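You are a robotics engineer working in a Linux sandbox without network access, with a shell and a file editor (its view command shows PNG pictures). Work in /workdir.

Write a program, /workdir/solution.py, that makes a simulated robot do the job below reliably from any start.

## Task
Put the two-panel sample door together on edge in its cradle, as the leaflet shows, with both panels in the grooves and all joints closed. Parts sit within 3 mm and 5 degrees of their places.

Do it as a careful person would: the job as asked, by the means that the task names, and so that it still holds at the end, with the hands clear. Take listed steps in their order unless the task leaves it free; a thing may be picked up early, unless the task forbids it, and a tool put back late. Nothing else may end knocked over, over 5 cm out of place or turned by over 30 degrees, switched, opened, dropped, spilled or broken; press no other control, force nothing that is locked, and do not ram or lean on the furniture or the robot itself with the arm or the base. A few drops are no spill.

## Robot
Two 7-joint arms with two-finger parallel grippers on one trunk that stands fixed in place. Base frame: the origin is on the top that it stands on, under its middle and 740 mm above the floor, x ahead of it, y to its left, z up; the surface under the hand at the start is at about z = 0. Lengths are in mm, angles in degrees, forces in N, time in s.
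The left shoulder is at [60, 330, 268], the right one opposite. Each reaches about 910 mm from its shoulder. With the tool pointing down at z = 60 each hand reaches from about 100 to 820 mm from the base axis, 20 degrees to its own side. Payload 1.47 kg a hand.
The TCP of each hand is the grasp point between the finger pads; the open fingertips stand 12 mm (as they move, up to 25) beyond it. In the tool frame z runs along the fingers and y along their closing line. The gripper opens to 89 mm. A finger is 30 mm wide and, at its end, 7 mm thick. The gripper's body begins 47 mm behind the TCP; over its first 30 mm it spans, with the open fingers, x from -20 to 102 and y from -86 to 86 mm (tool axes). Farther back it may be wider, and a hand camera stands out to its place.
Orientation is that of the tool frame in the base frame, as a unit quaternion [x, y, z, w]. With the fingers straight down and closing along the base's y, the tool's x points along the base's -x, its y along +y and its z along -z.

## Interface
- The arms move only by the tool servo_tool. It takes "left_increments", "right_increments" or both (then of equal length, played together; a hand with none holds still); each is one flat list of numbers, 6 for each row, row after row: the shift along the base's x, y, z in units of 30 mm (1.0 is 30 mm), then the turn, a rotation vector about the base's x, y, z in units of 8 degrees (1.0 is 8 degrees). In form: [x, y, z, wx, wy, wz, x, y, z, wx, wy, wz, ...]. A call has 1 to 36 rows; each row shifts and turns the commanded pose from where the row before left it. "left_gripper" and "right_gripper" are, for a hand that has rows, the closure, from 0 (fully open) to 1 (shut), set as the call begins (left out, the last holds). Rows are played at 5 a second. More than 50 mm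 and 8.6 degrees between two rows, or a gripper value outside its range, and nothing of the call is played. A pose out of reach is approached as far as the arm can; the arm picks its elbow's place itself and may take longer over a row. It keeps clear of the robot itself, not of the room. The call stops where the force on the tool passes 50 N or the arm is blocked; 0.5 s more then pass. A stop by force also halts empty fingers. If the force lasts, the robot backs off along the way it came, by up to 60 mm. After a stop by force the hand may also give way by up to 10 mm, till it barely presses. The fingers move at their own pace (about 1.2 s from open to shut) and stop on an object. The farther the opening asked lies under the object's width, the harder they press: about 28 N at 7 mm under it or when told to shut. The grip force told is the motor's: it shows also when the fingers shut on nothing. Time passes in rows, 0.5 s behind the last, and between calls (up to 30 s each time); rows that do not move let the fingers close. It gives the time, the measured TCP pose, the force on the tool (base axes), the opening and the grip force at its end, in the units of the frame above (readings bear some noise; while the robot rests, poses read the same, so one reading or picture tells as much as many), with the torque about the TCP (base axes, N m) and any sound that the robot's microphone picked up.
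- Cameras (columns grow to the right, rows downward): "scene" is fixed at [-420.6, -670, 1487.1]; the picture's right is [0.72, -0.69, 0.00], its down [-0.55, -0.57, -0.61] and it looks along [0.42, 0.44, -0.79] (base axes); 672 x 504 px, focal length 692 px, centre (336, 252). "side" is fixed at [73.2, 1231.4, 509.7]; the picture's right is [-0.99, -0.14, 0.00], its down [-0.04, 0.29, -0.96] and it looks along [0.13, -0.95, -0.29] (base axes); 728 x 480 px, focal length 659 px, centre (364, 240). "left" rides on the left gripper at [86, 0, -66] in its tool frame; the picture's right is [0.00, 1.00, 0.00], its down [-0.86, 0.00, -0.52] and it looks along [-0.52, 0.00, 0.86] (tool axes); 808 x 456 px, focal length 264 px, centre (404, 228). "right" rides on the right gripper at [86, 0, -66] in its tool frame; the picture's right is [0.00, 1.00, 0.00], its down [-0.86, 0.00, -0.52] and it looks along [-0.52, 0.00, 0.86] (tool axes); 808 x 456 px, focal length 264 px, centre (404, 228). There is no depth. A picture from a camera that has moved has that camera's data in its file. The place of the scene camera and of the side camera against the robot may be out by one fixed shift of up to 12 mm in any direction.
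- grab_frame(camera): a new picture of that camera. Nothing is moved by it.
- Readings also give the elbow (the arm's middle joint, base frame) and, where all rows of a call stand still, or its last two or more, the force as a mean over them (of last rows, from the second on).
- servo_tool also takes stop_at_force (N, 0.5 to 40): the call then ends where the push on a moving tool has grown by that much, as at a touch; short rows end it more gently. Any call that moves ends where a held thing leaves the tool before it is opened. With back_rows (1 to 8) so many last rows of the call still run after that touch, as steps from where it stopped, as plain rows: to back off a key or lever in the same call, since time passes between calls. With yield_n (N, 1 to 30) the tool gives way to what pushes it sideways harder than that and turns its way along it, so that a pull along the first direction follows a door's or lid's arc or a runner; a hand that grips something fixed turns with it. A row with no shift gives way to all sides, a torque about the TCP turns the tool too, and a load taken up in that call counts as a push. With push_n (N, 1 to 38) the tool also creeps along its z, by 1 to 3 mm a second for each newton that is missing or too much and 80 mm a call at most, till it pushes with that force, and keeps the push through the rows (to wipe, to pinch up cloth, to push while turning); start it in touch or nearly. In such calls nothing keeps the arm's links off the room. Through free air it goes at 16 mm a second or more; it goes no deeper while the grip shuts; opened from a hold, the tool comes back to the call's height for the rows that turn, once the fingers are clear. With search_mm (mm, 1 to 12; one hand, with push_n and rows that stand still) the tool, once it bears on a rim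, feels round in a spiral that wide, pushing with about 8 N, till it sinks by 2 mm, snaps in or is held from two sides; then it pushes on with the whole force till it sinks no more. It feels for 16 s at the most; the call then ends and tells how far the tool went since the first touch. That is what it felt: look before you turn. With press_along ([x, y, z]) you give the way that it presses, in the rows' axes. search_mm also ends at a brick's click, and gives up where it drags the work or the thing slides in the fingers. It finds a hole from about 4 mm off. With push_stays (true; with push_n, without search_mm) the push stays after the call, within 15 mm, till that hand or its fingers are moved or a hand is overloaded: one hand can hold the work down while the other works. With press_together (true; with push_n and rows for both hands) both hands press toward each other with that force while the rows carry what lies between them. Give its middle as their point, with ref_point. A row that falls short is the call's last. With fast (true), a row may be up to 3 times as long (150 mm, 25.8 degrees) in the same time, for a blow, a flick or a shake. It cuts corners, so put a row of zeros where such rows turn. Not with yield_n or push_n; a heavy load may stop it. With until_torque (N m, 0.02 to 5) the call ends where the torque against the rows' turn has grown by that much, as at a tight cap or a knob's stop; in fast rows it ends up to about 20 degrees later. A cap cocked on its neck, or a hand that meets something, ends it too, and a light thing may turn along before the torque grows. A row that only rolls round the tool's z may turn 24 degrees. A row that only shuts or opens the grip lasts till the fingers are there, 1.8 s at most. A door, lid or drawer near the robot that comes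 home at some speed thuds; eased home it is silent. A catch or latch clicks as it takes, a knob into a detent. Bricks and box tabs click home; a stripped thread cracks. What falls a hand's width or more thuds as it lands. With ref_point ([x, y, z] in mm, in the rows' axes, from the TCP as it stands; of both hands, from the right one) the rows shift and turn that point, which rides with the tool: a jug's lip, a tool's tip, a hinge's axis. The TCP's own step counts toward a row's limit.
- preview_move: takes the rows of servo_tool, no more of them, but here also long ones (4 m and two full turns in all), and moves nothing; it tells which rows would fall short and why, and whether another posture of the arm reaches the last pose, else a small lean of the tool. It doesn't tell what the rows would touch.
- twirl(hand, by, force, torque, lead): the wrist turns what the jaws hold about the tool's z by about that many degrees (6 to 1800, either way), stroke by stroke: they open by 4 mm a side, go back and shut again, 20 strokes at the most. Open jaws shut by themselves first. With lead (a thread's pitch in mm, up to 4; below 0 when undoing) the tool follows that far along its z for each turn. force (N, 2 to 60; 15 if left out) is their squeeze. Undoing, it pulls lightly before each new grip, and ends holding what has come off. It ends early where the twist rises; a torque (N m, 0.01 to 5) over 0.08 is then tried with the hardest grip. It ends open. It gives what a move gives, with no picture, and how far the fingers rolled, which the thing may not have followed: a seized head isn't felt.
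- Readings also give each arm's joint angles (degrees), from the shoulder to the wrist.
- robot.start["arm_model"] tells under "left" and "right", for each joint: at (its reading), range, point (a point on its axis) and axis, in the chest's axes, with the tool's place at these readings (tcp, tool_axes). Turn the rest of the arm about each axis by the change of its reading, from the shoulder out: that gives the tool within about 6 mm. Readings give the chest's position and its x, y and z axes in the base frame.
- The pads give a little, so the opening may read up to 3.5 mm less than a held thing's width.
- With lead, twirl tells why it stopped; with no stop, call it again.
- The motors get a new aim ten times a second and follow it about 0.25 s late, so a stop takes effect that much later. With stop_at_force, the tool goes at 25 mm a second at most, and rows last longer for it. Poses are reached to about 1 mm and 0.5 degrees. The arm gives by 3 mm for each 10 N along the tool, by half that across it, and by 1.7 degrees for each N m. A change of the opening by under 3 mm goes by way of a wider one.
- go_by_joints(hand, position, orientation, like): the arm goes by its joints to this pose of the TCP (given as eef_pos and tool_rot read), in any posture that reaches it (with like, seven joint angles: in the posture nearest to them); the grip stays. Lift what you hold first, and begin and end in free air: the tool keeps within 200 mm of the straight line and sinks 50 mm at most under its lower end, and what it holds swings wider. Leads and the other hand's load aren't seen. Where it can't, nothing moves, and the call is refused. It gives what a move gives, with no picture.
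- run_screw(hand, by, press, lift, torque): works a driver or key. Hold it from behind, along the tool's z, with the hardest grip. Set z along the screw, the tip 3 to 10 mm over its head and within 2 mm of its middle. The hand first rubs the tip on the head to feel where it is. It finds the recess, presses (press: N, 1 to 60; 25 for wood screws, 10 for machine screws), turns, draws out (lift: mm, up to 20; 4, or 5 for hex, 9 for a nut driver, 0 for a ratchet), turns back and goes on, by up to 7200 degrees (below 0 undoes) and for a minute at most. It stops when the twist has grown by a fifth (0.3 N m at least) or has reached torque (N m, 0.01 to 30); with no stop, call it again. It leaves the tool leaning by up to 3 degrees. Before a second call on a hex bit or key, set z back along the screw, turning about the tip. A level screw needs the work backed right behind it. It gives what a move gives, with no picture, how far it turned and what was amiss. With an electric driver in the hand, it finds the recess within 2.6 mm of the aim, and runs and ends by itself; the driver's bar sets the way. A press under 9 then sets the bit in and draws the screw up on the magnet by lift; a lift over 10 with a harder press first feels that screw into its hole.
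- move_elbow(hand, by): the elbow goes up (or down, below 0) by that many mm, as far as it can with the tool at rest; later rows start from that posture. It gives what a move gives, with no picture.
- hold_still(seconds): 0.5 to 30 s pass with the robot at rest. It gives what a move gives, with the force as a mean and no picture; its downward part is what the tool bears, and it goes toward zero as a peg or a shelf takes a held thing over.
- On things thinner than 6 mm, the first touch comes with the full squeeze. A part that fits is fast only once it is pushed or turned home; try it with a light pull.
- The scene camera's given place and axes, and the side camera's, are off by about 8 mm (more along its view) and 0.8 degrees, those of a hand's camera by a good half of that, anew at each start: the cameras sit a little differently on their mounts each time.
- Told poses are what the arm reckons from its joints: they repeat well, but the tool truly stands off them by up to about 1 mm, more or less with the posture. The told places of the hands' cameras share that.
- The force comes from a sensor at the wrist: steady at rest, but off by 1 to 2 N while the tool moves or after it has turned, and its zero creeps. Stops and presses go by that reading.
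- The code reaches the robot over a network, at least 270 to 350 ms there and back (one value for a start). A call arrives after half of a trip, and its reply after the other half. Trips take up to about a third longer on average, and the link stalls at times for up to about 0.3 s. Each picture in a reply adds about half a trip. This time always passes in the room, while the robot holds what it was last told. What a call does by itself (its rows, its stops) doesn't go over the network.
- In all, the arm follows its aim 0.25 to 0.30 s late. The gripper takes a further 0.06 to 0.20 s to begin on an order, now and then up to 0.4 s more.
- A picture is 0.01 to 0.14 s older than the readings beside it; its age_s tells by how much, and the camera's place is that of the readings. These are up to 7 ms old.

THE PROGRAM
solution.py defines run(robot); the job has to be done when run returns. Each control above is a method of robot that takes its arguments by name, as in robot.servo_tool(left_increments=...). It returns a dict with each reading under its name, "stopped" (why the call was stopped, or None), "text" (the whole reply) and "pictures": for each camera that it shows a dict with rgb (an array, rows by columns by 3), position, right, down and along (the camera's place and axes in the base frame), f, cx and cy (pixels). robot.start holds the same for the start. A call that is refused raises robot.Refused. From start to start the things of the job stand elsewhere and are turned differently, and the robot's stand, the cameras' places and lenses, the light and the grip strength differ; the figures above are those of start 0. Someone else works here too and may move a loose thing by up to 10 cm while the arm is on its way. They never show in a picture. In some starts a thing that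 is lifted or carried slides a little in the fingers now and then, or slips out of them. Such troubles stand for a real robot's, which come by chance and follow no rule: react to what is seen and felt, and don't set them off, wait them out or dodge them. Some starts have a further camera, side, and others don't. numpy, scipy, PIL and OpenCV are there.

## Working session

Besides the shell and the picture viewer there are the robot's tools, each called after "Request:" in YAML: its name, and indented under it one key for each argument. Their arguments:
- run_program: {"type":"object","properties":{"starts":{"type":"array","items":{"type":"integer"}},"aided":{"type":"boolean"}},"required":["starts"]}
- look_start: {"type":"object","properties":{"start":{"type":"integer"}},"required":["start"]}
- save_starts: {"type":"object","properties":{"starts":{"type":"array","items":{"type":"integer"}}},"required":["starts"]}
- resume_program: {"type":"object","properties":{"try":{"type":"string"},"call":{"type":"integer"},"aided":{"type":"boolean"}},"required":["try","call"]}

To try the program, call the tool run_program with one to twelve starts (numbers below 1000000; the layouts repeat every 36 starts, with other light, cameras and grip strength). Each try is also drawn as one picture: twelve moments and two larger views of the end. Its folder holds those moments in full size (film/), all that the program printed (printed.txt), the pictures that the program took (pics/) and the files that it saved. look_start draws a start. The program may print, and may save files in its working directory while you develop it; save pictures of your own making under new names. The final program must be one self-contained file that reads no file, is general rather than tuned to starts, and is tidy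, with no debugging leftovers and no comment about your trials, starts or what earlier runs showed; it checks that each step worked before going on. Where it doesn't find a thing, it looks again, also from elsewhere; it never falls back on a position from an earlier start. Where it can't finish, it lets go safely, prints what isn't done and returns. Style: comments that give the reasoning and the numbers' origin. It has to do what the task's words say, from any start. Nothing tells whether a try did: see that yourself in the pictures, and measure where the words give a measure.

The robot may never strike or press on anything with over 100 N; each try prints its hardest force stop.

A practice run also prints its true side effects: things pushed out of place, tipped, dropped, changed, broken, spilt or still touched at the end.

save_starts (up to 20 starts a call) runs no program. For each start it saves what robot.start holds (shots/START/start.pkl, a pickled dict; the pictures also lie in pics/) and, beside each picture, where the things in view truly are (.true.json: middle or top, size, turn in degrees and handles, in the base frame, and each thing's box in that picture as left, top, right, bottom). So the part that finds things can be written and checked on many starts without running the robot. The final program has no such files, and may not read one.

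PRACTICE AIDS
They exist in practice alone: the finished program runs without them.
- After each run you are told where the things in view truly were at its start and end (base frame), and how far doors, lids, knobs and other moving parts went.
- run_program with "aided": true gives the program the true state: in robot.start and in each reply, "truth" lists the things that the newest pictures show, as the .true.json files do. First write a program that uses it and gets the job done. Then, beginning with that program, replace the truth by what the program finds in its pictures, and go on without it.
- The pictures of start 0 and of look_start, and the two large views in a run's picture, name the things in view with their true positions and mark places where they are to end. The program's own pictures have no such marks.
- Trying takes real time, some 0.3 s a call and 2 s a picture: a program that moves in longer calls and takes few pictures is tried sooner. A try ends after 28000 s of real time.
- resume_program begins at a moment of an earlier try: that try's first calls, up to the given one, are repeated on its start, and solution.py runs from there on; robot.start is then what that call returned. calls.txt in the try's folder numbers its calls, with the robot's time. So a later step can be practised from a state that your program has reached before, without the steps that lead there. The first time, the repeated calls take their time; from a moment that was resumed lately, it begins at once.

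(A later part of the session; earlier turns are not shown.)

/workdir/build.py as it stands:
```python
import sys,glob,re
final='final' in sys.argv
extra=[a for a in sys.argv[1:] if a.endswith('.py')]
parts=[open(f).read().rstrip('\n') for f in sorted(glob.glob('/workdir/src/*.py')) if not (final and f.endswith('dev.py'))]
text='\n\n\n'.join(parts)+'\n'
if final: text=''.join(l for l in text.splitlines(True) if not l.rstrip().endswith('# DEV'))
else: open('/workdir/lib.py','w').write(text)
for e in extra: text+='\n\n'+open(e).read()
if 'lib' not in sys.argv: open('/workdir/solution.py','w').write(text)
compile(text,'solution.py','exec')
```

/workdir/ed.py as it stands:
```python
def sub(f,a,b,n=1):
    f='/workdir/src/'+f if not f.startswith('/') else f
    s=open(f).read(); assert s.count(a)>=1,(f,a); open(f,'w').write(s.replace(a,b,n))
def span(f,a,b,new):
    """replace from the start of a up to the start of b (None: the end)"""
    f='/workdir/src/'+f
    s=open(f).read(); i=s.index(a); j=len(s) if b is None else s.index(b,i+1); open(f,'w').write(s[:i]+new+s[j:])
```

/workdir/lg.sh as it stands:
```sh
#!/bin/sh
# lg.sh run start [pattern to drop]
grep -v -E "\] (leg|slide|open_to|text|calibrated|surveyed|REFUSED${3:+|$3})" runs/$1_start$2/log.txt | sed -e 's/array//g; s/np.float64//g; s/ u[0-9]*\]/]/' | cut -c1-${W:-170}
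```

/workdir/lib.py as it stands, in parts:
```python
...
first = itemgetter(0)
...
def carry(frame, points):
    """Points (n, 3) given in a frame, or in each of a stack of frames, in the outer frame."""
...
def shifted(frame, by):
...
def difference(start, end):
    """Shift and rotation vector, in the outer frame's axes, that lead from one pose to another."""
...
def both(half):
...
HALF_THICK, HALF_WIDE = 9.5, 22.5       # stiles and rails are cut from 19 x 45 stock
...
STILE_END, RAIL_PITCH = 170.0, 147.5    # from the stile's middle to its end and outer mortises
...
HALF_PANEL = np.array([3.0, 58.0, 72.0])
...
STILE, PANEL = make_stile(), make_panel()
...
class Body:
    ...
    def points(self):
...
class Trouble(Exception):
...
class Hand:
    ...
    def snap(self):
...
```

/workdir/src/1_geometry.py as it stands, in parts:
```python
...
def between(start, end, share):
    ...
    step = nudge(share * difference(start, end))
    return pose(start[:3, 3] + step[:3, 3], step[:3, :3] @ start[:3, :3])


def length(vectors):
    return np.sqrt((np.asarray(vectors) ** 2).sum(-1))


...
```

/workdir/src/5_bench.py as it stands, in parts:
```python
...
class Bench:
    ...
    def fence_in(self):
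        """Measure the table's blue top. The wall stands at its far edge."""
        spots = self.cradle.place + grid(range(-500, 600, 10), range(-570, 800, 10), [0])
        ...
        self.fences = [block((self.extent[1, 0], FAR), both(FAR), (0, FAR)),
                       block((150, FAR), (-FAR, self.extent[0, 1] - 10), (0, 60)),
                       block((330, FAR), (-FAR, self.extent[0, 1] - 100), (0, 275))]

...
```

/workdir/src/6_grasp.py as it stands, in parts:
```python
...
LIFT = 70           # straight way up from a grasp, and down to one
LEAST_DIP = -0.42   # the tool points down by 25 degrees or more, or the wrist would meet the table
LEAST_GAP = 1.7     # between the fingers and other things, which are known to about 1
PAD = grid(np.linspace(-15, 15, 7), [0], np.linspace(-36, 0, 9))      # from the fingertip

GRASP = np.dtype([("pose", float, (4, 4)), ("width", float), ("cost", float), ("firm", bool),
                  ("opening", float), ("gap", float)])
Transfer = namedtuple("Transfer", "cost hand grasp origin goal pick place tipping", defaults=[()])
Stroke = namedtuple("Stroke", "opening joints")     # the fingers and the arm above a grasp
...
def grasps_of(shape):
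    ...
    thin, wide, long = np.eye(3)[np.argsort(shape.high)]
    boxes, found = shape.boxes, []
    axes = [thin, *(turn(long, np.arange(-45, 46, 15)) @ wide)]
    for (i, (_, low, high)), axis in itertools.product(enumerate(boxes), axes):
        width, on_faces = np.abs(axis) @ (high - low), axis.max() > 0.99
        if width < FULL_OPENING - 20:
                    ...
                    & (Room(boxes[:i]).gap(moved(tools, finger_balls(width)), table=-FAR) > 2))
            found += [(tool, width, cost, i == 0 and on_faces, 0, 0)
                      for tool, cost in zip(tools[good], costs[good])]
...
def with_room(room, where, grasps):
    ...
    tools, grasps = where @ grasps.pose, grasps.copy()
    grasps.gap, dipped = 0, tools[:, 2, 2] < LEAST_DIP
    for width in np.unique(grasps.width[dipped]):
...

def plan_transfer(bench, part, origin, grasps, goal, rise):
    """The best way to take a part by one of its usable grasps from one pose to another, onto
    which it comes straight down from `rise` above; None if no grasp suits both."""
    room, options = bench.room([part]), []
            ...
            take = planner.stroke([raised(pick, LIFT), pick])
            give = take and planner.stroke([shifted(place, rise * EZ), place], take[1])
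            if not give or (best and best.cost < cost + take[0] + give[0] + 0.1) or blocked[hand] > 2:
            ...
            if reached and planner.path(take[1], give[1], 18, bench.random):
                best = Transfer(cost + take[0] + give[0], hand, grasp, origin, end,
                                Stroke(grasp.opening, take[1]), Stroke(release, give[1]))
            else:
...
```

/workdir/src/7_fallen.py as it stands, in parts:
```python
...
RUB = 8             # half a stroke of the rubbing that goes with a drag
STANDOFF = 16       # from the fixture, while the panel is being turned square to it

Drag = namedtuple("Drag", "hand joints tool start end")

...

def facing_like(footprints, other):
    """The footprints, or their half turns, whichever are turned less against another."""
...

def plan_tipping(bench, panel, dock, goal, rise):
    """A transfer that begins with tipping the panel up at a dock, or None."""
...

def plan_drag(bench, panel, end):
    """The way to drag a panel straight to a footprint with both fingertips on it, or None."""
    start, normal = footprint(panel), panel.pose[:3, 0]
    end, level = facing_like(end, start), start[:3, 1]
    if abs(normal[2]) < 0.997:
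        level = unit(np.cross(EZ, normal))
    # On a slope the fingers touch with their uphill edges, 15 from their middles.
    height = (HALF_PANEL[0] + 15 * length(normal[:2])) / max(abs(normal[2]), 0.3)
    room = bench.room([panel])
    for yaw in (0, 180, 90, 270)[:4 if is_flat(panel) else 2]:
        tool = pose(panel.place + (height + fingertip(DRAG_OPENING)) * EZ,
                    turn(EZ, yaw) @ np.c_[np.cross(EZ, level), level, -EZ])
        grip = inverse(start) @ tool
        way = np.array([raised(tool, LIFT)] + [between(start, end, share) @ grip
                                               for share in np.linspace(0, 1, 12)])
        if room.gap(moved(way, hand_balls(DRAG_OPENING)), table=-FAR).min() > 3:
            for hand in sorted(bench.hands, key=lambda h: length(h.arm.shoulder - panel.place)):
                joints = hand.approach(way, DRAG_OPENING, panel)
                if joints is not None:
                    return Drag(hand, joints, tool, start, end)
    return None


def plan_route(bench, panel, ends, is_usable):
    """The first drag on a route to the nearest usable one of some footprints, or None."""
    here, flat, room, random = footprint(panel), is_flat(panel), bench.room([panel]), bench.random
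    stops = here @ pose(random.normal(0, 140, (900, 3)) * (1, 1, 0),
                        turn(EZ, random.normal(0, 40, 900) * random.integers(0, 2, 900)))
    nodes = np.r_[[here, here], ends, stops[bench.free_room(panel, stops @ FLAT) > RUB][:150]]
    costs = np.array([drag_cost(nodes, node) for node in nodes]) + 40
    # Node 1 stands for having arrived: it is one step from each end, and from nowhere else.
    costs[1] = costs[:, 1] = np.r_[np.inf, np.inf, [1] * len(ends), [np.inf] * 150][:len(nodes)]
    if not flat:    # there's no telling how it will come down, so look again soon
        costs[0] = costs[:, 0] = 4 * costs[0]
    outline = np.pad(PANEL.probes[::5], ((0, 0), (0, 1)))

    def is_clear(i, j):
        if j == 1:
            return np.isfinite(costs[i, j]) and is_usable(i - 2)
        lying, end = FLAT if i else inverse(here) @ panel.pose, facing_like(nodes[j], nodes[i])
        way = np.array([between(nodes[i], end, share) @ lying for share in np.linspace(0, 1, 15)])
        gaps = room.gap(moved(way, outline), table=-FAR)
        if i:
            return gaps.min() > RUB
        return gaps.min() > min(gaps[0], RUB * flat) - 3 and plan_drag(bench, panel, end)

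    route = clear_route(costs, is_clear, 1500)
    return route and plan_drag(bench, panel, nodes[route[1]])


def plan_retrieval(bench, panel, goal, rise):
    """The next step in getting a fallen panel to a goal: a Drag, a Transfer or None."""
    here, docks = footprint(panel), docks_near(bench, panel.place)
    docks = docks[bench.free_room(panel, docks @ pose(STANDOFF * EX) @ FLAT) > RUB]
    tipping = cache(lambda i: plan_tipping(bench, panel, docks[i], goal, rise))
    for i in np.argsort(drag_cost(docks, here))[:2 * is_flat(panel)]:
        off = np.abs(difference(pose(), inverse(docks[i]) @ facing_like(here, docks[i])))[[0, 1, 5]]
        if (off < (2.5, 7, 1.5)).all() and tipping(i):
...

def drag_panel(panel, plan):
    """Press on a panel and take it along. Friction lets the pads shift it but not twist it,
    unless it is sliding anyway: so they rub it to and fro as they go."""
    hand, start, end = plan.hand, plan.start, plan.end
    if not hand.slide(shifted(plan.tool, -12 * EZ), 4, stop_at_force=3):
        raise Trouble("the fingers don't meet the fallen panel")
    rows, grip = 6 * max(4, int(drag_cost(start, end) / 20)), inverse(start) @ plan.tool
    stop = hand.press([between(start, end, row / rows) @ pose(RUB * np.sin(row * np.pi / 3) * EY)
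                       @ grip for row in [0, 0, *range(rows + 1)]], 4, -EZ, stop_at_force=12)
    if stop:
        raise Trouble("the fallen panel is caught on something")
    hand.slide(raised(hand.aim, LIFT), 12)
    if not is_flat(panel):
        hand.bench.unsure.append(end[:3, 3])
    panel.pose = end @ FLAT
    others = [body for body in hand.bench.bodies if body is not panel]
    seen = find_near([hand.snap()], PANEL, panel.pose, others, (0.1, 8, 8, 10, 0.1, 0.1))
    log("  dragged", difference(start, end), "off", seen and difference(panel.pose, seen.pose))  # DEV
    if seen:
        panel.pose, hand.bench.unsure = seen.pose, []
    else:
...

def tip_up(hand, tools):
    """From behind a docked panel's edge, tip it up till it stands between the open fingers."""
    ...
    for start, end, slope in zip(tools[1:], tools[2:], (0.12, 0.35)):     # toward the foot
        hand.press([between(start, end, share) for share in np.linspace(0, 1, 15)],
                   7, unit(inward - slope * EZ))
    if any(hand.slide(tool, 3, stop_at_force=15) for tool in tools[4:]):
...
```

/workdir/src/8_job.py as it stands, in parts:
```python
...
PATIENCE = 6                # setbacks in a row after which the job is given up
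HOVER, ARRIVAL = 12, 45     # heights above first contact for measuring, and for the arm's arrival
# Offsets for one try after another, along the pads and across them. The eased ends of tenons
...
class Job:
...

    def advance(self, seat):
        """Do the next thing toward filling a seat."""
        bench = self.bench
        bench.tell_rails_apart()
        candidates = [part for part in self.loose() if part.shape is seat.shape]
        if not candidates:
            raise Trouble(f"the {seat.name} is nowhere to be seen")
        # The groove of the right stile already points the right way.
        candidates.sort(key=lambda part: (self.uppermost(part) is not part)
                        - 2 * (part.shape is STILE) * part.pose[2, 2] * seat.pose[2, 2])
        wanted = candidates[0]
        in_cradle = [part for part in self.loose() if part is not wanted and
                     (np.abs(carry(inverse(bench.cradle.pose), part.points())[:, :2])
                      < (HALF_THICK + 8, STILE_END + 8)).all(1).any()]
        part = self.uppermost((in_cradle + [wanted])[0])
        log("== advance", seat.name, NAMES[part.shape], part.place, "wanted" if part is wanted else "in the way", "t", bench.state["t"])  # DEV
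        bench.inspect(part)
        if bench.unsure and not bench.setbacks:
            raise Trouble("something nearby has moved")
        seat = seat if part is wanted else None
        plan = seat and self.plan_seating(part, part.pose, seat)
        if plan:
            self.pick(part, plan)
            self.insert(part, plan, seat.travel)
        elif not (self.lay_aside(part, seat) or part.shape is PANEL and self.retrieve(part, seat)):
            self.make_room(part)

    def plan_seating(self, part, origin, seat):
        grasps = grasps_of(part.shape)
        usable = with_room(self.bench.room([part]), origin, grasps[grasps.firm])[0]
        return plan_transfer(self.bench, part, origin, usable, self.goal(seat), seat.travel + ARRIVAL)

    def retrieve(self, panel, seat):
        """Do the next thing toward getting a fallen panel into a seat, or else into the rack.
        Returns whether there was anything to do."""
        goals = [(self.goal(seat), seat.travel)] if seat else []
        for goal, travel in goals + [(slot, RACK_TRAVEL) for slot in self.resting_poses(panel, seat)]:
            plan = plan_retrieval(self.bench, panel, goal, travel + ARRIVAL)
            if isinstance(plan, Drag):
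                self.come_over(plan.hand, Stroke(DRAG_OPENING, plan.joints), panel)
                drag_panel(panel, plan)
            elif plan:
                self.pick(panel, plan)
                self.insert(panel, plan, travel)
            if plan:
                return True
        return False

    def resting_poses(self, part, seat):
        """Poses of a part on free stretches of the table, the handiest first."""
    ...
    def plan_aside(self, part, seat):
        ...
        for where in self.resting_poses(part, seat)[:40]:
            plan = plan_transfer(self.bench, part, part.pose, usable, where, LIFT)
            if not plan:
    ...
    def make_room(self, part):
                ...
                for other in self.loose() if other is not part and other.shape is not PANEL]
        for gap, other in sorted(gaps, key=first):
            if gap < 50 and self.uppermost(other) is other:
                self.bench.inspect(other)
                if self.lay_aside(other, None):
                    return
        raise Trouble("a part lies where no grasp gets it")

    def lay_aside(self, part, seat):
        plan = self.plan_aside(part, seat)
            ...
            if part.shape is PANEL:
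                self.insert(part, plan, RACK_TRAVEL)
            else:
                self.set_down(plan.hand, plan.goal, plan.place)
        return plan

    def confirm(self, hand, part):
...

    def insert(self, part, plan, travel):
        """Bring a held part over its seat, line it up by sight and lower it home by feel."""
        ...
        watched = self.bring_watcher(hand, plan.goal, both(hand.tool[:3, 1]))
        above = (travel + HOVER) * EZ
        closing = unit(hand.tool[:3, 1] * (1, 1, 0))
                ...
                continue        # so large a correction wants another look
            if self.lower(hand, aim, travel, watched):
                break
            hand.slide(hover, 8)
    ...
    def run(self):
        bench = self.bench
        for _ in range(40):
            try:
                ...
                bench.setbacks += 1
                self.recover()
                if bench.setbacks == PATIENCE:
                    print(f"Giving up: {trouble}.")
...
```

View /workdir/v/a.png

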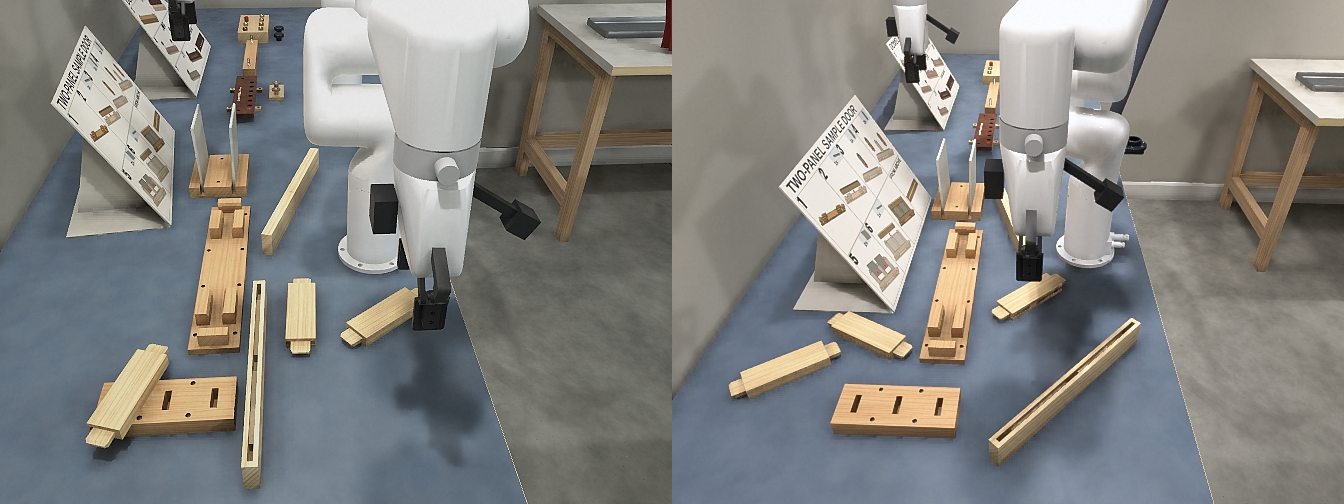

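```bash
cd /workdir && python3 - <<'E'
from ed import *
sub('5_bench.py','''        """Measure the table's blue top. The wall stands at its far edge."""''','''        """Measure the table's blue top. The wall stands at its far edge. The next job begins
        595 to the right of the cradle, with a low jig in front and its own leaflet behind."""''')
sub('5_bench.py','self.extent[0, 1] - 10), (0, 60))','self.extent[0, 1] - 22), (0, 45))')
E
python3 build.py lib; timeout 550 python3 t13.py 0 1 2 4 5 6 7 11 14 15
```

```text
0 [ 465. -425. 49.] tilt55 up1: NONE 36s
1 [ 343. -503. 5.] tilt0 up1: r[ 0. 17. 5.] TIPr[ 343. -492. 3.] 1s
2 [ 382. -326. 30.] tilt0 up1: NONE 23s
4 [467. 8. 30.] tilt28 up1: l[ -13. -134. 0.] r[-76. 18. -1.] r[ 0. 22. 0.] TIPl[378. -92. 3.] 4s
5 [358. 51. 87.] tilt60 up1: l[ -26. -159. 90.] r[-0. 22. 0.] TIPl[332. -91. 3.] 4s
6 [ 372. -449. 4.] tilt1 up1: r[-0. 14. 0.] TIPr[ 372. -441. 3.] 2s
7 [ 382. -382. 18.] tilt14 up1: r[-30. -26. -74.] r[ 0. 22. 0.] TIPr[ 352. -393. 3.] 7s
11 [ 352. -312. 29.] tilt0 up1: r[ -40. -167. 0.] r[-0. 21. 86.] r[-0. 22. 0.] TIPr[ 312. -442. 3.] 12s
14 [ 386. -179. 3.] tilt1 up1: NONE 17s
15 [ 418. -501. 48.] tilt53 up1: NONE 10s
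```

```bash
cd /workdir && python3 - <<'E'
from ed import *
F='7_fallen.py'
sub(F,'STANDOFF = 16       # from the fixture, while the panel is being turned square to it','STANDOFF = 28       # from the fixture, which leaves the panel room to be turned square to it')
span(F,'def plan_route','def plan_retrieval','''def plan_route(bench, panel, ends, is_usable):
    """The first drag on a route to the nearest usable one of some footprints, or None."""
    here, flat, room, random = footprint(panel), is_flat(panel), bench.room([panel]), bench.random
    stops = here @ pose(random.normal(0, 140, (900, 3)) * (1, 1, 0),
                        turn(EZ, random.normal(0, 40, 900) * random.integers(0, 2, 900)))
    stops = np.r_[pose(ends[:, :3, 3], here[:3, :3]), stops]
    stops = stops[bench.free_room(panel, stops @ FLAT) > 4][:120]
    # Drawn along what it leans on, a panel goes on leaning.
    leaning = pose(np.outer(range(-240, 241, 40), level_line(panel))) @ here
    nodes = np.r_[[here, here], ends, stops, leaning]
    as_it_lies = [0, *range(len(nodes) - len(leaning), len(nodes))]
    costs = np.array([drag_cost(nodes, node) for node in nodes]) + 40
    if not flat:    # there's no telling how it will come down, so look again soon
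        costs[as_it_lies] *= 3
        costs = np.maximum(costs, costs.T)
    # Node 1 stands for having arrived: it is one step from each end, and from nowhere else.
    costs[1] = costs[:, 1] = np.inf
    costs[1, 2:2 + len(ends)] = 1
    outline = np.pad(PANEL.probes[::5], ((0, 0), (0, 1)))

    def is_clear(i, j):
        if j == 1:
            return np.isfinite(costs[j, i]) and is_usable(i - 2)
        lying = inverse(here) @ panel.pose if i in as_it_lies else FLAT
        way = straight_way(nodes[i], facing_like(nodes[j], nodes[i]), 15)
        gaps = room.gap(moved(way @ lying, outline), table=-FAR)
        needed = min(gaps[0], 7 * flat) - 3 if i in as_it_lies else 4
        return gaps.min() > needed and (i > 0 or plan_drag(bench, panel, nodes[j]))

    route = clear_route(costs, is_clear, 1500)
    return route and plan_drag(bench, panel, nodes[route[1]])


''')
sub(F,'''def facing_like(''','''def level_line(panel):
    """The level direction in a panel's face; if it slopes by under 4 degrees, a short edge's."""
    level = np.cross(EZ, panel.pose[:3, 0])
    return unit(level) if length(level) > 0.07 else footprint(panel)[:3, 1]


def facing_like(''')
span(F,'    start, normal = footprint(panel), panel.pose','    # On a slope','''    start, normal, level = footprint(panel), panel.pose[:3, 0], level_line(panel)
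    end = facing_like(end, start)
''')
span(F,'        grip = inverse(start) @ tool\n','        if room.gap(moved(way, hand_balls(DRAG','''        way = np.r_[[raised(tool, LIFT)], straight_way(start, end, 12) @ inverse(start) @ tool]
''')
sub(F,'''        hand.press([between(start, end, share) for share in np.linspace(0, 1, 15)],
                   7, unit(inward - slope * EZ))''','''        hand.press(straight_way(start, end, 15), 7, unit(inward - slope * EZ))''')
sub('1_geometry.py','''def length(vectors):''','''def straight_way(start, end, count):
    return between(start, end, np.linspace(0, 1, count)[:, None])


def length(vectors):''')
sub('1_geometry.py','return pose(start[:3, 3] + step[:3, 3], step[:3, :3] @ start[:3, :3])','return pose(start[:3, 3] + step[..., :3, 3], step[..., :3, :3] @ start[:3, :3])')
span(F,'    if not is_flat(panel):\n        hand.bench.unsure','    panel.pose = end @ FLAT','')
E
cat > x.py <<'E'
def run(robot):
    job = resumed(robot); bench = job.bench
    for _ in range(6):
        try:
            bench.search()
            low = [p for p in bench.having(PANEL) if p.place[2] < 60]
            if not low: break
            bench.inspect(low[0])
            if not job.retrieve(low[0], None): break
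        except Trouble as t:
            log("TROUBLE", t); job.recover()
E
python3 build.py x_state.py x.py; timeout 550 python3 t13.py 0 7 11 12 14 15
```

```text
0 [ 465. -425. 49.] tilt55 up1: r[ 21. -159. 0.] NONE 37s
7 [ 382. -382. 18.] tilt14 up1: r[ -4. -38. -74.] r[ 0. 34. 0.] TIPr[ 378. -393. 3.] 4s
11 [ 352. -312. 29.] tilt0 up1: r[ -24. -157. 0.] r[ 0. 0. 86.] r[-0. 34. 0.] TIPr[ 329. -442. 3.] 10s
12 [ 377. -186. 8.] tilt4 up1: r[ 36. 150. 0.] l[ 0. -0. -83.] r[-34. -0. 0.] TIPl[385. -36. 3.] 2s
14 [ 386. -179. 3.] tilt1 up1: NONE 21s
15 [ 418. -501. 48.] tilt53 up1: r[ 6. -40. 0.] NONE 13s
```

Request:
resume_program:
  try: "018_start10"
  call: 126
  aided: true

```text
start 10: the program ran to its end; ended at 304 s after 9 calls; force stops 0; side effects: none; picture: runs/029_start10/film.png
truly, at the start (base frame, mm): grooved door stile middle [259.0, 621.0, 23.0], turned -90.0 degrees; grooved door stile middle [201.0, 161.0, 23.0], turned -107.0 degrees; door end rail middle [422.0, 661.0, 36.0], turned -17.0 degrees; twin-grooved door rail middle [193.0, 494.0, 10.0], turned -2.0 degrees; door end rail middle [60.0, 508.0, 10.0], turned -53.0 degrees; small primed panel middle [320.0, 50.0, 78.0], turned -90.0 degrees; small primed panel middle [390.0, 50.0, 78.0], turned -90.0 degrees; leaflet middle [557.0, 30.0, 133.0], turned -83.0 degrees
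truly, at the end (base frame, mm): grooved door stile middle [259.0, 621.0, 23.0], turned -90.0 degrees; grooved door stile middle [201.0, 161.0, 23.0], turned -107.0 degrees; door end rail middle [422.0, 661.0, 36.0], turned -17.0 degrees; twin-grooved door rail middle [193.0, 494.0, 10.0], turned -2.0 degrees; door end rail middle [60.0, 508.0, 10.0], turned -53.0 degrees; small primed panel middle [326.0, 50.0, 78.0], turned -90.0 degrees; small primed panel middle [315.0, -131.0, 3.0], turned 86.0 degrees; leaflet middle [557.0, 30.0, 133.0], turned -83.0 degrees; drilled jig plate middle [324.0, -375.0, 16.0], turned -90.0 degrees; thick washer middle [240.0, -395.0, 24.0], turned -90.0 degrees; thick washer middle [240.0, -445.0, 24.0], turned -90.0 degrees
```

```bash
cd /workdir && ./lg.sh 029 10
```

```text
[c9 p1 t303] doubt panel [320.22 50.04 79.24] 1 32 96 [ 0.1 0.04 -0.04 0.07 0.04 -0.02]
[c9 p1 t303] recheck panel 2 [ 314.32 -131.29 3.92] (([-0.08, -0.53, -0.6 , 0.22, 0.04, -0.02]), (0.86))
```

```bash
cd /workdir && cat > t15.py <<'E'
from t14 import *
lib.log=lambda *a:None
real=lib.clear_route
def spy(costs,is_clear,tries):
    if tries<1000: return real(costs,is_clear,tries)
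    L=[]
    def f(i,j): r=bool(is_clear(i,j)); L.append((i,j,r)); return r
    r=real(costs,f,tries); L=np.array(L)
    print(' nodes',len(costs),'checks',len(L),'from0',(L[:,0]==0).sum(),L[(L[:,0]==0)&(L[:,2]==1),1],'ends',L[L[:,1]==1][:,[0,2]].tolist(),r); return r
lib.clear_route=spy
job,p=state(14); b=job.bench; seat=[s for s in job.empty_seats() if s.shape is PANEL][0]
plan_retrieval(b,p,job.goal(seat),seat.travel+ARRIVAL)
exec(open('x_state.py').read())
class R: Refused=Exception; start=STATE['start']
job=resumed(R); b=job.bench; p=b.bodies[-1]
for slot in job.resting_poses(p,None):
    print(slot[:3,3],bool(plan_retrieval(b,p,slot,65)))
E
python3 t15.py
```

```text
 nodes 130 checks 1682 from0 105 [123  50  59  77 124  33  46  67 113  71  54  86  79 102  97  32  96  57  91  45  55  52  31 114 104  35  85  61  60  47  41  37  94  43 108  75  42  49  80 125 107  92  34  72  83 109  95 101  63
  65 103 111  74  81  76  84 106  40 110  69  68] ends [[17, 0], [16, 0], [15, 0], [2, 1], [3, 1], [4, 1], [5, 1], [6, 1], [14, 1], [13, 1]] None
surveyed [array([ 5.47, -0.97, -2.72,  0.12, -0.41,  0.28]), array([ 1.48, -0.2 ,  2.59,  0.21,  0.15, -0.12])]
 nodes 102 checks 1769 from0 98 [95 94 85 83 57 35 60 84 62 40 36 86 81 65 37 38 58 41 53 59 54 78 66 51 63 88 42 45 80 43 73 76 61 48 50 70 69 49 74 52 64 46 47 39 44 72 87 68 79 77 82 56 75 55] ends [[17, 0], [18, 0], [19, 0], [20, 0], [2, 1], [3, 1], [4, 1], [5, 1], [6, 1], [7, 1], [8, 1], [9, 1], [10, 1], [12, 0], [11, 0], [16, 1], [15, 1], [14, 1], [13, 0]] None
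[386.64  49.93  77.99] False
```

```bash
cd /workdir && cat > t15.py <<'E'
from t14 import *
lib.log=lambda *a:None
def why(job,p,goal,rise):
    b=job.bench; D=docks_near(b,p.place); d=D[D[:,1,3]<b.cradle.place[1]-450][1]
    for tools in d@TIPPINGS:
        way=np.r_[raised(tools[:1], LIFT), tools]
        grasp = inverse(d @ TIPPED) @ tools[-1], 6, 0, True, FULL_OPENING, 10
        plan = plan_transfer(b, p, d @ TIPPED, np.rec.array([grasp], GRASP), goal, rise)
        o=[]
        for h in b.hands:
            pl=h.planner([PARKED],[p]); pl.tool_balls=hand_balls(89)
            o+=[[len(pl.ranked_postures(t)) for t in way],bool(pl.stroke(way)),h.approach(way,89,p) is not None]
        print(b.room([p]).gap(moved(way,hand_balls(89)),table=-FAR).round(),plan and plan.hand.name,o)
job,p=state(14); b=job.bench; seat=[s for s in job.empty_seats() if s.shape is PANEL][0]
why(job,p,job.goal(seat),seat.travel+ARRIVAL)
exec(open('x_state.py').read())
class R: Refused=Exception; start=STATE['start']
job=resumed(R); b=job.bench; p=b.bodies[-1]
why(job,p,job.resting_poses(p,None)[0],65)
E
python3 t15.py
```

```text
[41. 12. 20. 36. 21. 42. 34.] None [[30, 28, 26, 0, 24, 0, 0], False, False, [100, 98, 96, 72, 77, 38, 49], False, False]
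[41. 12. 20. 36. 21. 42. 34.] None [[30, 28, 26, 0, 24, 0, 0], False, False, [99, 100, 97, 73, 83, 38, 55], True, True]
[41. 12. 20. 36. 53. 60. 50.] None [[26, 26, 28, 18, 20, 0, 9], False, False, [104, 108, 104, 116, 115, 81, 53], False, False]
[41. 12. 20. 36. 53. 60. 50.] None [[26, 26, 28, 18, 20, 0, 9], False, False, [108, 115, 111, 112, 110, 81, 59], False, False]
surveyed [array([ 5.47, -0.97, -2.72,  0.12, -0.41,  0.28]), array([ 1.48, -0.2 ,  2.59,  0.21,  0.15, -0.12])]
[23. -6.  4. 17. 42. 41. 39.] left [[31, 32, 56, 33, 36, 31, 32], True, True, [91, 82, 81, 49, 64, 29, 52], False, False]
[23. -6.  4.  4. 23. 34. 39.] left [[31, 32, 56, 33, 36, 31, 32], True, True, [91, 82, 81, 49, 65, 27, 52], True, True]
[23. -6.  4. 17. 21. 42. 31.] left [[55, 60, 63, 36, 47, 18, 31], True, True, [99, 90, 92, 176, 118, 136, 60], False, False]
[23. -6.  4. 17. 21. 42. 31.] left [[55, 60, 63, 36, 47, 18, 31], True, True, [97, 91, 92, 178, 120, 136, 59], True, True]
```

```bash
cd /workdir && python3 - <<'E'
from ed import *
F='7_fallen.py'; J='8_job.py'; G='6_grasp.py'
sub(G,'Transfer = namedtuple("Transfer", "cost hand grasp origin goal pick place tipping", defaults=[()])','''Transfer = namedtuple("Transfer", "cost hand grasp origin goal travel pick place tipping",
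                      defaults=[()])''')
sub(G,'''def plan_transfer(bench, part, origin, grasps, goal, rise):
    """The best way to take a part by one of its usable grasps from one pose to another, onto
    which it comes straight down from `rise` above; None if no grasp suits both."""''','''def plan_transfer(bench, part, origin, grasps, goal, travel):
    """The best way to take a part by one of its usable grasps from one pose to another, into
    which it goes straight down by `travel`; None if no grasp suits both."""''')
sub(G,'give = take and planner.stroke([shifted(place, rise * EZ), place], take[1])','give = take and planner.stroke([shifted(place, (travel + ARRIVAL) * EZ), place], take[1])')
sub(G,'hand, grasp, origin, end,\n','hand, grasp, origin, end, travel,\n')
sub(G,'''LEAST_DIP =''','''ARRIVAL = 45        # how far above first contact the arm arrives with a part
LEAST_DIP =''')
sub(J,"HOVER, ARRIVAL = 12, 45     # heights above first contact for measuring, and for the arm's arrival","HOVER = 12                  # height above first contact at which a held part is measured")
sub(J,'self.insert(part, plan, seat.travel)','self.insert(part, plan)')
sub(J,'self.insert(part, plan, RACK_TRAVEL)','self.insert(part, plan)')
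sub(J,'seat.travel + ARRIVAL)','seat.travel)')
sub(J,'usable, where, LIFT)','usable, where, RACK_TRAVEL)')
sub(J,'def insert(self, part, plan, travel):','def insert(self, part, plan):')
sub(J,'above = (travel + HOVER)','above = (plan.travel + HOVER)')
sub(J,'self.lower(hand, aim, travel, watched):\n                break','self.lower(hand, aim, plan.travel, watched):\n                break')
span(J,'    def retrieve','    def resting_poses','''    def retrieve(self, panel, seat):
        """Do the next thing toward getting a fallen panel into a seat, or else into the rack.
        Returns whether there was anything to do."""
        goals = [(self.goal(seat), seat.travel)] if seat else []
        goals += [(slot, RACK_TRAVEL) for slot in self.resting_poses(panel, seat)]
        plan = plan_retrieval(self.bench, panel, goals)
        if isinstance(plan, Drag):
            self.come_over(plan.hand, Stroke(DRAG_OPENING, plan.joints), panel)
            drag_panel(panel, plan)
        elif plan:
            self.pick(panel, plan)
            self.insert(panel, plan)
        return plan is not None

''')
span(F,'def plan_tipping','def plan_drag','''def plan_tipping(bench, panel, dock, goals):
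    """A transfer that begins with tipping the panel up at a dock, or None.

    goals: pairs of a pose and the travel into it, the preferred first.
    """
    room, tipped = bench.room([panel]), dock @ TIPPED
    for goal, tools in itertools.product(goals, dock @ TIPPINGS):
        way = np.r_[raised(tools[:1], LIFT), tools]
        if room.gap(moved(way, hand_balls(FULL_OPENING)), table=-FAR).min() < 4:
            continue
        grasp = inverse(tipped) @ tools[-1], 2 * HALF_PANEL[0], 0, True, FULL_OPENING, 10
        plan = plan_transfer(bench, panel, tipped, np.rec.array([grasp], GRASP), *goal)
        joints = plan and plan.hand.approach(way, FULL_OPENING, panel)
        if joints is not None:
            return plan._replace(pick=Stroke(FULL_OPENING, joints), tipping=tools)
    return None


''')
sub(F,'''def plan_retrieval(bench, panel, goal, rise):
    """The next step in getting a fallen panel to a goal: a Drag''','''def plan_retrieval(bench, panel, goals):
    """The next step in getting a fallen panel to one of some goals: a Drag''')
sub(F,'docks[i], goal, rise))','docks[i], goals))')
s=open('t13.py').read().replace('plan_retrieval(b,p,job.goal(seat),seat.travel+ARRIVAL)','plan_retrieval(b,p,[(job.goal(seat),seat.travel)]+[(x,20) for x in job.resting_poses(p,seat)])'); open('t13.py','w').write(s)
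E
python3 build.py lib; python3 mkresume.py 018 10 32 >/dev/null; python3 build.py x_state.py x.py; timeout 550 python3 t13.py 14
```

```text
14 [ 386. -179. 3.] tilt1 up1: r[ -8. -40. 0.] l[ 0. 0. 88.] r[-0. 34. -0.] TIPr[ 378. -192. 3.] 9s
```

Request:
resume_program:
  try: "018_start10"
  call: 126
  aided: true

```text
start 10: the program ran to its end; ended at 633 s after 155 calls; force stops 0; side effects: none; picture: runs/030_start10/film.png
truly, at the start (base frame, mm): grooved door stile middle [259.0, 621.0, 23.0], turned -90.0 degrees; grooved door stile middle [201.0, 161.0, 23.0], turned -107.0 degrees; door end rail middle [422.0, 661.0, 36.0], turned -17.0 degrees; twin-grooved door rail middle [193.0, 494.0, 10.0], turned -2.0 degrees; door end rail middle [60.0, 508.0, 10.0], turned -53.0 degrees; small primed panel middle [320.0, 50.0, 78.0], turned -90.0 degrees; small primed panel middle [390.0, 50.0, 78.0], turned -90.0 degrees; leaflet middle [557.0, 30.0, 133.0], turned -83.0 degrees
truly, at the end (base frame, mm): grooved door stile middle [259.0, 621.0, 23.0], turned -90.0 degrees; grooved door stile middle [201.0, 161.0, 23.0], turned -107.0 degrees; door end rail middle [422.0, 661.0, 36.0], turned -17.0 degrees; twin-grooved door rail middle [193.0, 494.0, 10.0], turned -2.0 degrees; door end rail middle [60.0, 508.0, 10.0], turned -53.0 degrees; small primed panel middle [326.0, 50.0, 78.0], turned -90.0 degrees; small primed panel middle [341.0, -92.0, 3.0], turned 0.0 degrees; leaflet middle [557.0, 30.0, 133.0], turned -83.0 degrees; drilled jig plate middle [324.0, -375.0, 16.0], turned -90.0 degrees; thick washer middle [240.0, -395.0, 24.0], turned -90.0 degrees; thick washer middle [240.0, -445.0, 24.0], turned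 -90.0 degrees
```

```bash
cd /workdir && ./lg.sh 030 10
```

```text
[c9 p1 t302] doubt panel [320.22 50.04 79.24] 1 42 97 [ 0.23 0.08 0.09 0.11 -0.01 0.02]
[c9 p1 t302] recheck panel 2 [ 314.32 -131.29 3.92] (([ 0.06, -0.47, -0.56, 0.24, 0.06, -0.04]), (0.88))
[c14 p2 t310] doubt panel [320.22 50.04 79.24] 1 27 83 [ 0.82 0.58 0.03 0.04 -0.07 0.13]
[c16 p2 t317] press right [ 5.5 3.8 -0. 0. -0. -27.8] left [ 16.5 11.1 0.6 -0.1 -0.1 -86.5] F [-0.9 -1.5 3.1] stopped in row 3 (right hand): the force on the tool changed
[c16 p2 t317] TROUBLE the fallen panel is caught on something
[c24 p4 t333] doubt panel [320.22 50.04 79.24] 1 76 175 [ 3.36 0.72 -0.75 0.02 0.22 0.05]
[c27 p5 t338] doubt panel [320.22 50.04 79.24] 1 75 165 [ 0.25 0.39 -0.07 -0.25 0.01 -0.03]
[c30 p6 t343] doubt panel [320.22 50.04 79.24] 1 81 176 [ 3.47 -1.44 -0.51 0.01 0.23 0. ]
[c33 p7 t348] FORGET panel [320.22 50.04 79.24]
[c33 p7 t348] searched [([320.22, 50.04])] ('stile', ([259.2, 621.1, 22.2])) ('stile', ([200.9, 161. , 22.5])) ('rail', ([193.4, 494.4, 9.2])) ('rail', ([422.3, 660.7, 35
[c48 p12 t380] searched [([ 314.9, -131.1])] ('stile', ([259.2, 621.1, 22.2])) ('stile', ([200.9, 161. , 22.5])) ('rail', ([193.4, 494.4, 9.2])) ('rail', ([422.3, 660.7, 
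[c54 p14 t395] recheck panel 2 [ 314.37 -131.76 3.37] (([ 0.14, 0.27, -0.07, -0.01, 0.01, 0.02]), (0.87))
[c63 p15 t420] press right [ 1.8 -2.2 -0. 0. -0. -27.7] left [ 14.9 12.7 0.6 -0.1 0.1 -58.9] F [1.1 1.1 2.6]
[c64 p15 t428] press right [ 15.5 13.2 -0. 0. -0. -29.9] left [ -0.1 0.5 0.8 0.1 -0.2 -28.9] F [-1.2 -1.4 4.7]
[c65 p15 t435] press right [ -0.4 0.5 -0. 0. -0. -28.8] left [-1.1 0. 0.4 -0. -0. 0.1] F [ 2.1 -0.3 2.7]
[c68 p16 t439] doubt panel [ 331.4 -119.99 2.99] 1 11 226 [ 0.92 0.02 -0.23 -0.02 -0.03 -0.02]
[c68 p16 t439] dragged [ 16.88 11.5 -0.01 0. -0. -86.49] off [ 7.74 6.24 0.28 0.05 0.09 40.62]
[c76 p18 t452] recheck panel 2 [ 339.14 -113.75 3.27] (([ 0.14, 0.37, -0.28, -0.36, 0.36, -0.01]), (0.85))
[c84 p19 t473] press right [ 6.4 -0.6 -0. 0. -0. -19.2] left [ -6.7 -6.7 0.4 -0. -0.2 -21.4] F [-0.5 2.2 3.8]
[c85 p19 t479] press right [ -6.5 -6. -0. 0. -0. -21.4] left [-1.1 -0.2 0.3 -0. -0. 0.1] F [1.5 0.5 3.6]
[c88 p20 t482] doubt panel [ 339.27 -120. 2.99] 1 22 226 [-0.09 0.27 0.19 0.01 0. 0.04]
[c88 p20 t482] dragged [ -0.01 -6.62 -0.01 0. -0. -40.6 ] off [ 0.51 2.51 0.43 -0.09 -0.15 21.85]
[c100 p22 t507] recheck panel 2 [ 339.78 -117.49 3.42] (([2.04, 0.91, 0.34, 0.01, 0.05, 0.05]), (0.83))
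[c113 p23 t541] press right [ -0. -3.4 -0. -0. -0. -21.9] left [-1. 0.2 0.9 -0. -0. 0.1] F [2.1 0.6 3. ]
[c116 p24 t544] doubt panel [ 341.81 -120.01 2.99] 1 43 226 [ 0.18 -0.33 -0.41 -0.01 -0.03 0.07]
[c116 p24 t544] dragged [ -0. -3.43 -0.01 -0. -0. -21.9 ] off [ 0.97 0.91 0.37 -0.21 -0.1 7.68]
[c125 p26 t563] recheck panel 2 [ 342.78 -119.09 3.36] (([-0.01, 0.3 , -0.07, 0.19, -0.04, 0.12]), (0.86))
[c132 p27 t584] press right [-0. -1.2 -0. -0. -0. -7.8] left [-0.7 0.2 0.6 -0. -0. -0.1] F [1.9 0.3 3.1]
[c135 p28 t587] dragged [-0. -1.21 -0.01 -0. -0. -7.8 ] off [ 0.06 -0.45 0.57 -0.15 -0.01 2.76]
[c146 p30 t609] recheck panel 2 [ 342.83 -120.46 3.57] (([ 0.42, 0.1 , -0.25, 0.05, 0.34, 0.06]), (0.78))
[c152 p31 t629] press right [ 0. 34.4 -0. -0. -0. -2.8] left [-1. 0.8 0.4 0.2 -0. -0. ] F [ 1.3 -2. 3.3]
[c155 p32 t632] dragged [ 0.05 34.35 -0.01 -0. -0. -2.82] off [-2.67 -7.22 0.53 -0.3 0.07 0.09]
```

```bash
cd /workdir && grep "c16 " runs/030_start10/log.txt | grep press | cut -c120-500; grep "c15 " runs/030_start10/log.txt | grep slide | cut -c1-400; python3 - <<'E'
from ed import *
F='7_fallen.py'; J='8_job.py'; G='6_grasp.py'
sub(F,'Drag = namedtuple("Drag", "hand joints tool start end")','Drag = namedtuple("Drag", "hand joints tools end")')
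span(F,'def plan_drag','def plan_route','''def plan_drag(bench, panel, end):
    """The way to drag a panel straight to a footprint with both fingertips on it, or None.

    Their friction can shift the panel, but twist it only while it is sliding anyway. So they rub
    it to and fro as they go, and even then it follows but 0.6 of their turn.
    """
    start, normal, level = footprint(panel), panel.pose[:3, 0], level_line(panel)
    end, room = facing_like(end, start), bench.room([panel])
    rows = np.arange(6 * max(4, int(drag_cost(start, end) / 20)) + 1)
    rubbing = pose(np.outer(RUB * np.sin(rows * np.pi / 3), level @ start[:3, :3]),
                   turn(EZ, (1 / 0.6 - 1) * difference(start, end)[5] * rows / rows[-1]))
    moves = straight_way(start, end, len(rows)) @ rubbing @ inverse(start)
    # On a slope the fingers touch with their uphill edges, 15 from their middles.
    height = (HALF_PANEL[0] + 15 * length(normal[:2])) / max(abs(normal[2]), 0.3)
    for yaw in (0, 180, 90, 270)[:4 if is_flat(panel) else 2]:
        tools = moves @ pose(panel.place + (height + fingertip(DRAG_OPENING)) * EZ,
                             turn(EZ, yaw) @ np.c_[np.cross(EZ, level), level, -EZ])
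        way = np.r_[raised(tools[:1], LIFT), tools[::6]]
        if room.gap(moved(np.r_[way, tools], hand_balls(DRAG_OPENING)), table=-FAR).min() > 3:
            for hand in sorted(bench.hands, key=lambda h: length(h.arm.shoulder - panel.place)):
                joints = hand.approach(way, DRAG_OPENING, panel)
                if joints is not None:
                    return Drag(hand, joints, tools, end)
    return None


''')
span(F,'def drag_panel','def tip_up','''def drag_panel(panel, plan):
    """From above a panel, press on it, take it along and see where it has got to."""
    hand, bench = plan.hand, plan.hand.bench
    if not hand.slide(shifted(plan.tools[0], -12 * EZ), 4, stop_at_force=3):
        raise Trouble("the fingers don't meet the fallen panel")
    hand.press(plan.tools[[0] * 5], 4, -EZ)
    caught = hand.press(plan.tools, 4, -EZ, stop_at_force=15)
    hand.slide(raised(hand.aim, LIFT), 12)
    bench.bodies.remove(panel)
    seen = find_near([hand.snap()], PANEL, plan.end @ FLAT, bench.bodies, (0.1, 8, 8, 15, 0.1, 0.1))
    log("  dragged", difference(footprint(panel), plan.end), "off", seen and difference(plan.end @ FLAT, seen.pose))  # DEV
    if seen:
        bench.bodies.append(seen)
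    else:
        bench.unsure.append(hand.tool[:3, 3])
    if caught:
        raise Trouble("the fallen panel is caught on something")


''')
E
python3 build.py x_state.py x.py
```

```text
d in row 3 (right hand): the force on the tool changed by as much as was asked; the commanded pose now lies on the row's line, as far along as the tool got
[c15 p2 t316 u4] slide right [ 0. -0. -82. -0. 0. -0.] left [ -0.1 -0.2 -11.5 -0. -0.1 -0.1] F [-0.4 -0.3 -0.1] open 70.10 stopped in row 20 (right hand): the force on the tool changed by as much as was asked; the commanded pose now lies on the row's line, as far along as the tool got
```

Request:
resume_program:
  try: "018_start10"
  call: 126
  aided: true

```text
start 10: the program ran to its end; ended at 569 s after 138 calls; force stops 0; side effects: none; picture: runs/031_start10/film.png
truly, at the start (base frame, mm): grooved door stile middle [259.0, 621.0, 23.0], turned -90.0 degrees; grooved door stile middle [201.0, 161.0, 23.0], turned -107.0 degrees; door end rail middle [422.0, 661.0, 36.0], turned -17.0 degrees; twin-grooved door rail middle [193.0, 494.0, 10.0], turned -2.0 degrees; door end rail middle [60.0, 508.0, 10.0], turned -53.0 degrees; small primed panel middle [320.0, 50.0, 78.0], turned -90.0 degrees; small primed panel middle [390.0, 50.0, 78.0], turned -90.0 degrees; leaflet middle [557.0, 30.0, 133.0], turned -83.0 degrees
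truly, at the end (base frame, mm): grooved door stile middle [259.0, 621.0, 23.0], turned -90.0 degrees; grooved door stile middle [201.0, 161.0, 23.0], turned -107.0 degrees; door end rail middle [422.0, 661.0, 36.0], turned -17.0 degrees; twin-grooved door rail middle [193.0, 494.0, 10.0], turned -2.0 degrees; door end rail middle [60.0, 508.0, 10.0], turned -53.0 degrees; small primed panel middle [326.0, 50.0, 78.0], turned -90.0 degrees; small primed panel middle [389.0, 50.0, 78.0], turned 90.0 degrees; leaflet middle [557.0, 30.0, 133.0], turned -83.0 degrees
```

```bash
cd /workdir && ./lg.sh 031 10 "doubt|recheck|searched"
```

```text
[c19 p2 t324] press right [0. 0. 0. 0. 0. 0.] left [ 0.1 -0.3 0.9 0. 0. -0. ] F [-0.3 -0.5 3.3]
[c20 p2 t332] press right [ 9.4 9.8 -0. 0. -0. -48. ] left [ 8.6 2.8 1.1 -0.1 -0.3 -95.8] F [-0.9 -1. 4.1]
[c21 p2 t340] press right [ -4.1 -5.2 -0. 0. -0. -48. ] left [ 12.1 7.7 0.8 -0. 0.1 -48.1] F [1.2 0.3 4.1]
[c22 p2 t348] press right [ 11.7 7.3 -0. 0. -0. -48. ] left [-0.4 -0.4 0.9 -0. 0.1 0.2] F [2.5 0.1 4.4]
[c25 p3 t351] dragged [ 16.99 11.86 -0.01 0. -0. -86.49] off [13.22 0. 0.24 0.09 0.26 1.1 ]
[c58 p11 t412] press right [0. 0. 0. 0. 0. 0.] left [-0.7 0.3 0.5 0. 0. -0. ] F [-1.2 -0.4 3.4]
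[c59 p11 t419] press right [ 0. 33.9 -0. -0. -0. -2. ] left [-1.1 0.2 0.4 0.2 -0. 0. ] F [ 1. -1.8 4. ]
[c62 p12 t422] dragged [ 0.05 33.89 -0.01 -0. -0. -1.2 ] off [-1.35 -7.33 0.48 -0.21 0.09 0.11]
[c73 p14 t443] pick left cost 1.33 tcp [-2.61 15. 66.13] z [ 0. 0. -1.] width 6.00 to [387. 50. 78.] 89.00 30.00
[c87 p16 t473] press left [0. 0. 0. 0. 0. 0.] left [-0.6 -0.5 -1.5 0.4 0.1 -0. ] F [ 0.4 -7. -0.5]
[c88 p16 t477] press left [ 3.8 4.4 27.3 3.5 24.7 2.2] left [-0.2 -0.5 -2.2 0.6 0.3 0.3] F [-1.4 -5. 0.4]
[c89 p16 t481] press left [-8.3 12.2 30.2 5. -1.4 10.9] left [-0.8 -7.7 0.1 0. -0.1 -0.2] F [-0.2 -0.8 0.1]
[c94 p16 t495] watcher [3.8, 4.0, 4.4, 5.0, 5.0, 5.0, 5.2, 5.5]
[c94 p16 t495] NO PATH 30 right [-72.1, -30.1, -1.8, 110.1, -0.8, 100.1, 1.1] [65.8, 22.2, 27.6, 114.2, -63.4, 89.1, 60.0] [76.6, -10.6, -35.8, 129.3, -7.1, 59.5, -45.3]
[c102 p18 t510] held 2 moved [-0.56 -2.25 -0.52 0.03 0.16 -0.11] share 0.80 shown [1 1 1 1 1 1] [ 0.32 0.05 -0.06 -0. 0.04 0. ] [ 0.08 -0.49 -0.2 0.06 -0. 0.03]
[c108 p20 t519] held 2 moved [ 0.16 -0.61 -0.09 -0.08 -0.07 0.03] share 0.88 shown [1 1 1 1 1 1] [ 0.44 0.05 -0.04 0.02 0.06 -0.01] [ 0.08 -0.52 -0.22 0.06 -0. 0.03]
[c109 p20 t522] inserted [ 1.01 -0.13 0.74 -0.16 0.08 -0.35]
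[c119 p24 t533] seated [-0.37 -0.41 -1.29 0.07 0.07 0.14] [237. 384.]
[c138 p29 t568] FORGET panel [320.22 50.04 79.24]
[c138 p29 t568] FORGET panel [386.27 49.52 76.7 ]
```

```bash
cd /workdir && python3 - <<'E'
from ed import *
F='7_fallen.py'; J='8_job.py'; G='6_grasp.py'
span(G,'LEAST_DIP =','LEAST_GAP','')
sub(G,'''("firm", bool),
                  ("opening", float), ("gap", float)])''','''("firm", bool),
                  ("least_dip", float), ("opening", float), ("gap", float)])''')
sub(G,'''    boxes, found = shape.boxes, []
''','''    boxes, found = shape.boxes, []
    # Near the table the tool has to point down, for the wrist's sake; panels are held higher up.
    least_dip = -1 if shape is PANEL else 24.8
''')
sub(G,'i == 0 and on_faces, 0, 0)','i == 0 and on_faces, least_dip, 0, 0)')
sub(G,'tools[:, 2, 2] < LEAST_DIP','-tools[:, 2, 2] > np.sin(np.radians(grasps.least_dip))')
sub(F,'0, True, FULL_OPENING, 10','0, True, 0, FULL_OPENING, 10')
span(J,'    def advance','    def plan_seating','''    def advance(self, seat):
        """Do the next thing toward filling a seat."""
        bench = self.bench
        bench.tell_rails_apart()
        candidates = [part for part in self.loose() if part.shape is seat.shape]
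        if not candidates:
            raise Trouble(f"the {seat.name} is nowhere to be seen")
        in_cradle = [part for part in self.loose()
                     if (np.abs(carry(inverse(bench.cradle.pose), part.points())[:, :2])
                         < (HALF_THICK + 8, STILE_END + 8)).all(1).any()]
        # A panel that leans on the frame pushes that out of true, so it has to go first.
        in_cradle.sort(key=lambda part: part.shape is not PANEL)
        # The groove of the right stile already points the right way.
        candidates.sort(key=lambda part: (self.uppermost(part) is not part) - (part in in_cradle)
                        - 2 * (part.shape is STILE) * part.pose[2, 2] * seat.pose[2, 2]
                        + (part.shape is PANEL and abs(part.pose[2, 0]) > 0.3) / 2)
        for wanted in candidates:
            in_the_way = [part for part in in_cradle if wanted not in in_cradle[:1]]
            part = self.uppermost((in_the_way + [wanted])[0])
            log("== advance", seat.name, NAMES[part.shape], part.place, "wanted" if part is wanted else "in the way", "tilt %.0f" % np.degrees(np.arccos(abs(part.pose[2, 0]))))  # DEV
            if self.handle(part, seat if part is wanted else None):
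                return
        raise Trouble("a part lies where no grasp gets it")

    def handle(self, part, seat):
        """Take a part to a seat or a step toward it, or with no seat just out of the way.
        Returns whether there was a way to."""
        self.bench.inspect(part)
        if self.bench.unsure and not self.bench.setbacks:
            raise Trouble("something nearby has moved")
        plan = seat and self.plan_seating(part, part.pose, seat)
        if plan:
            self.pick(part, plan)
            self.insert(part, plan)
            return True
        return (self.lay_aside(part, seat) or (part.shape is PANEL and self.retrieve(part, seat))
                or self.make_room(part))

''')
span(J,'        for gap, other in sorted(gaps','    def lay_aside','''        for gap, other in sorted(gaps, key=first):
            if gap < (150 if part.shape is PANEL else 50) and self.uppermost(other) is other:
                self.bench.inspect(other)
                if self.lay_aside(other, None):
                    return True
        return False

''')
sub(J,'''                self.set_down(plan.hand, plan.goal, plan.place)
        return plan
''','''                self.set_down(plan.hand, plan.goal, plan.place)
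        return plan is not None
''')
sub(J,'for _ in range(40):','for _ in range(60):')
sub(J,'''                self.recover()
''','''                with contextlib.suppress(Trouble, bench.robot.Refused):
                    self.recover()
''')
E
python3 build.py lib; timeout 550 python3 t13.py 0 3 4 5 8 9 15 16; grep -n "unsure and not" -B3 -A3 src/8_job.py | head -0
```

```text
multiprocessing.pool.RemoteTraceback: 
"""
Traceback (most recent call last):
  File "/workdir/t13.py", line 23, in one
    o+=f' {pl.hand.name[0]}{difference(pl.start,pl.end)[[0,1,5]].round()}'
                                       ^^^^^^^^
AttributeError: 'Drag' object has no attribute 'start'
"""

The above exception was the direct cause of the following exception:

Traceback (most recent call last):
  File "/workdir/t13.py", line 31, in <module>
    for r in p.imap(one,[int(a) for a in sys.argv[1:]] or range(len(CASES))): print(' '.join(r.split()),flush=True)
             ~~~~~~^^^^^^^^^^^^^^^^^^^^^^^^^^^^^^^^^^^^^^^^^^^^^^^^^^^^^^^^^
AttributeError: 'Drag' object has no attribute 'start'
```

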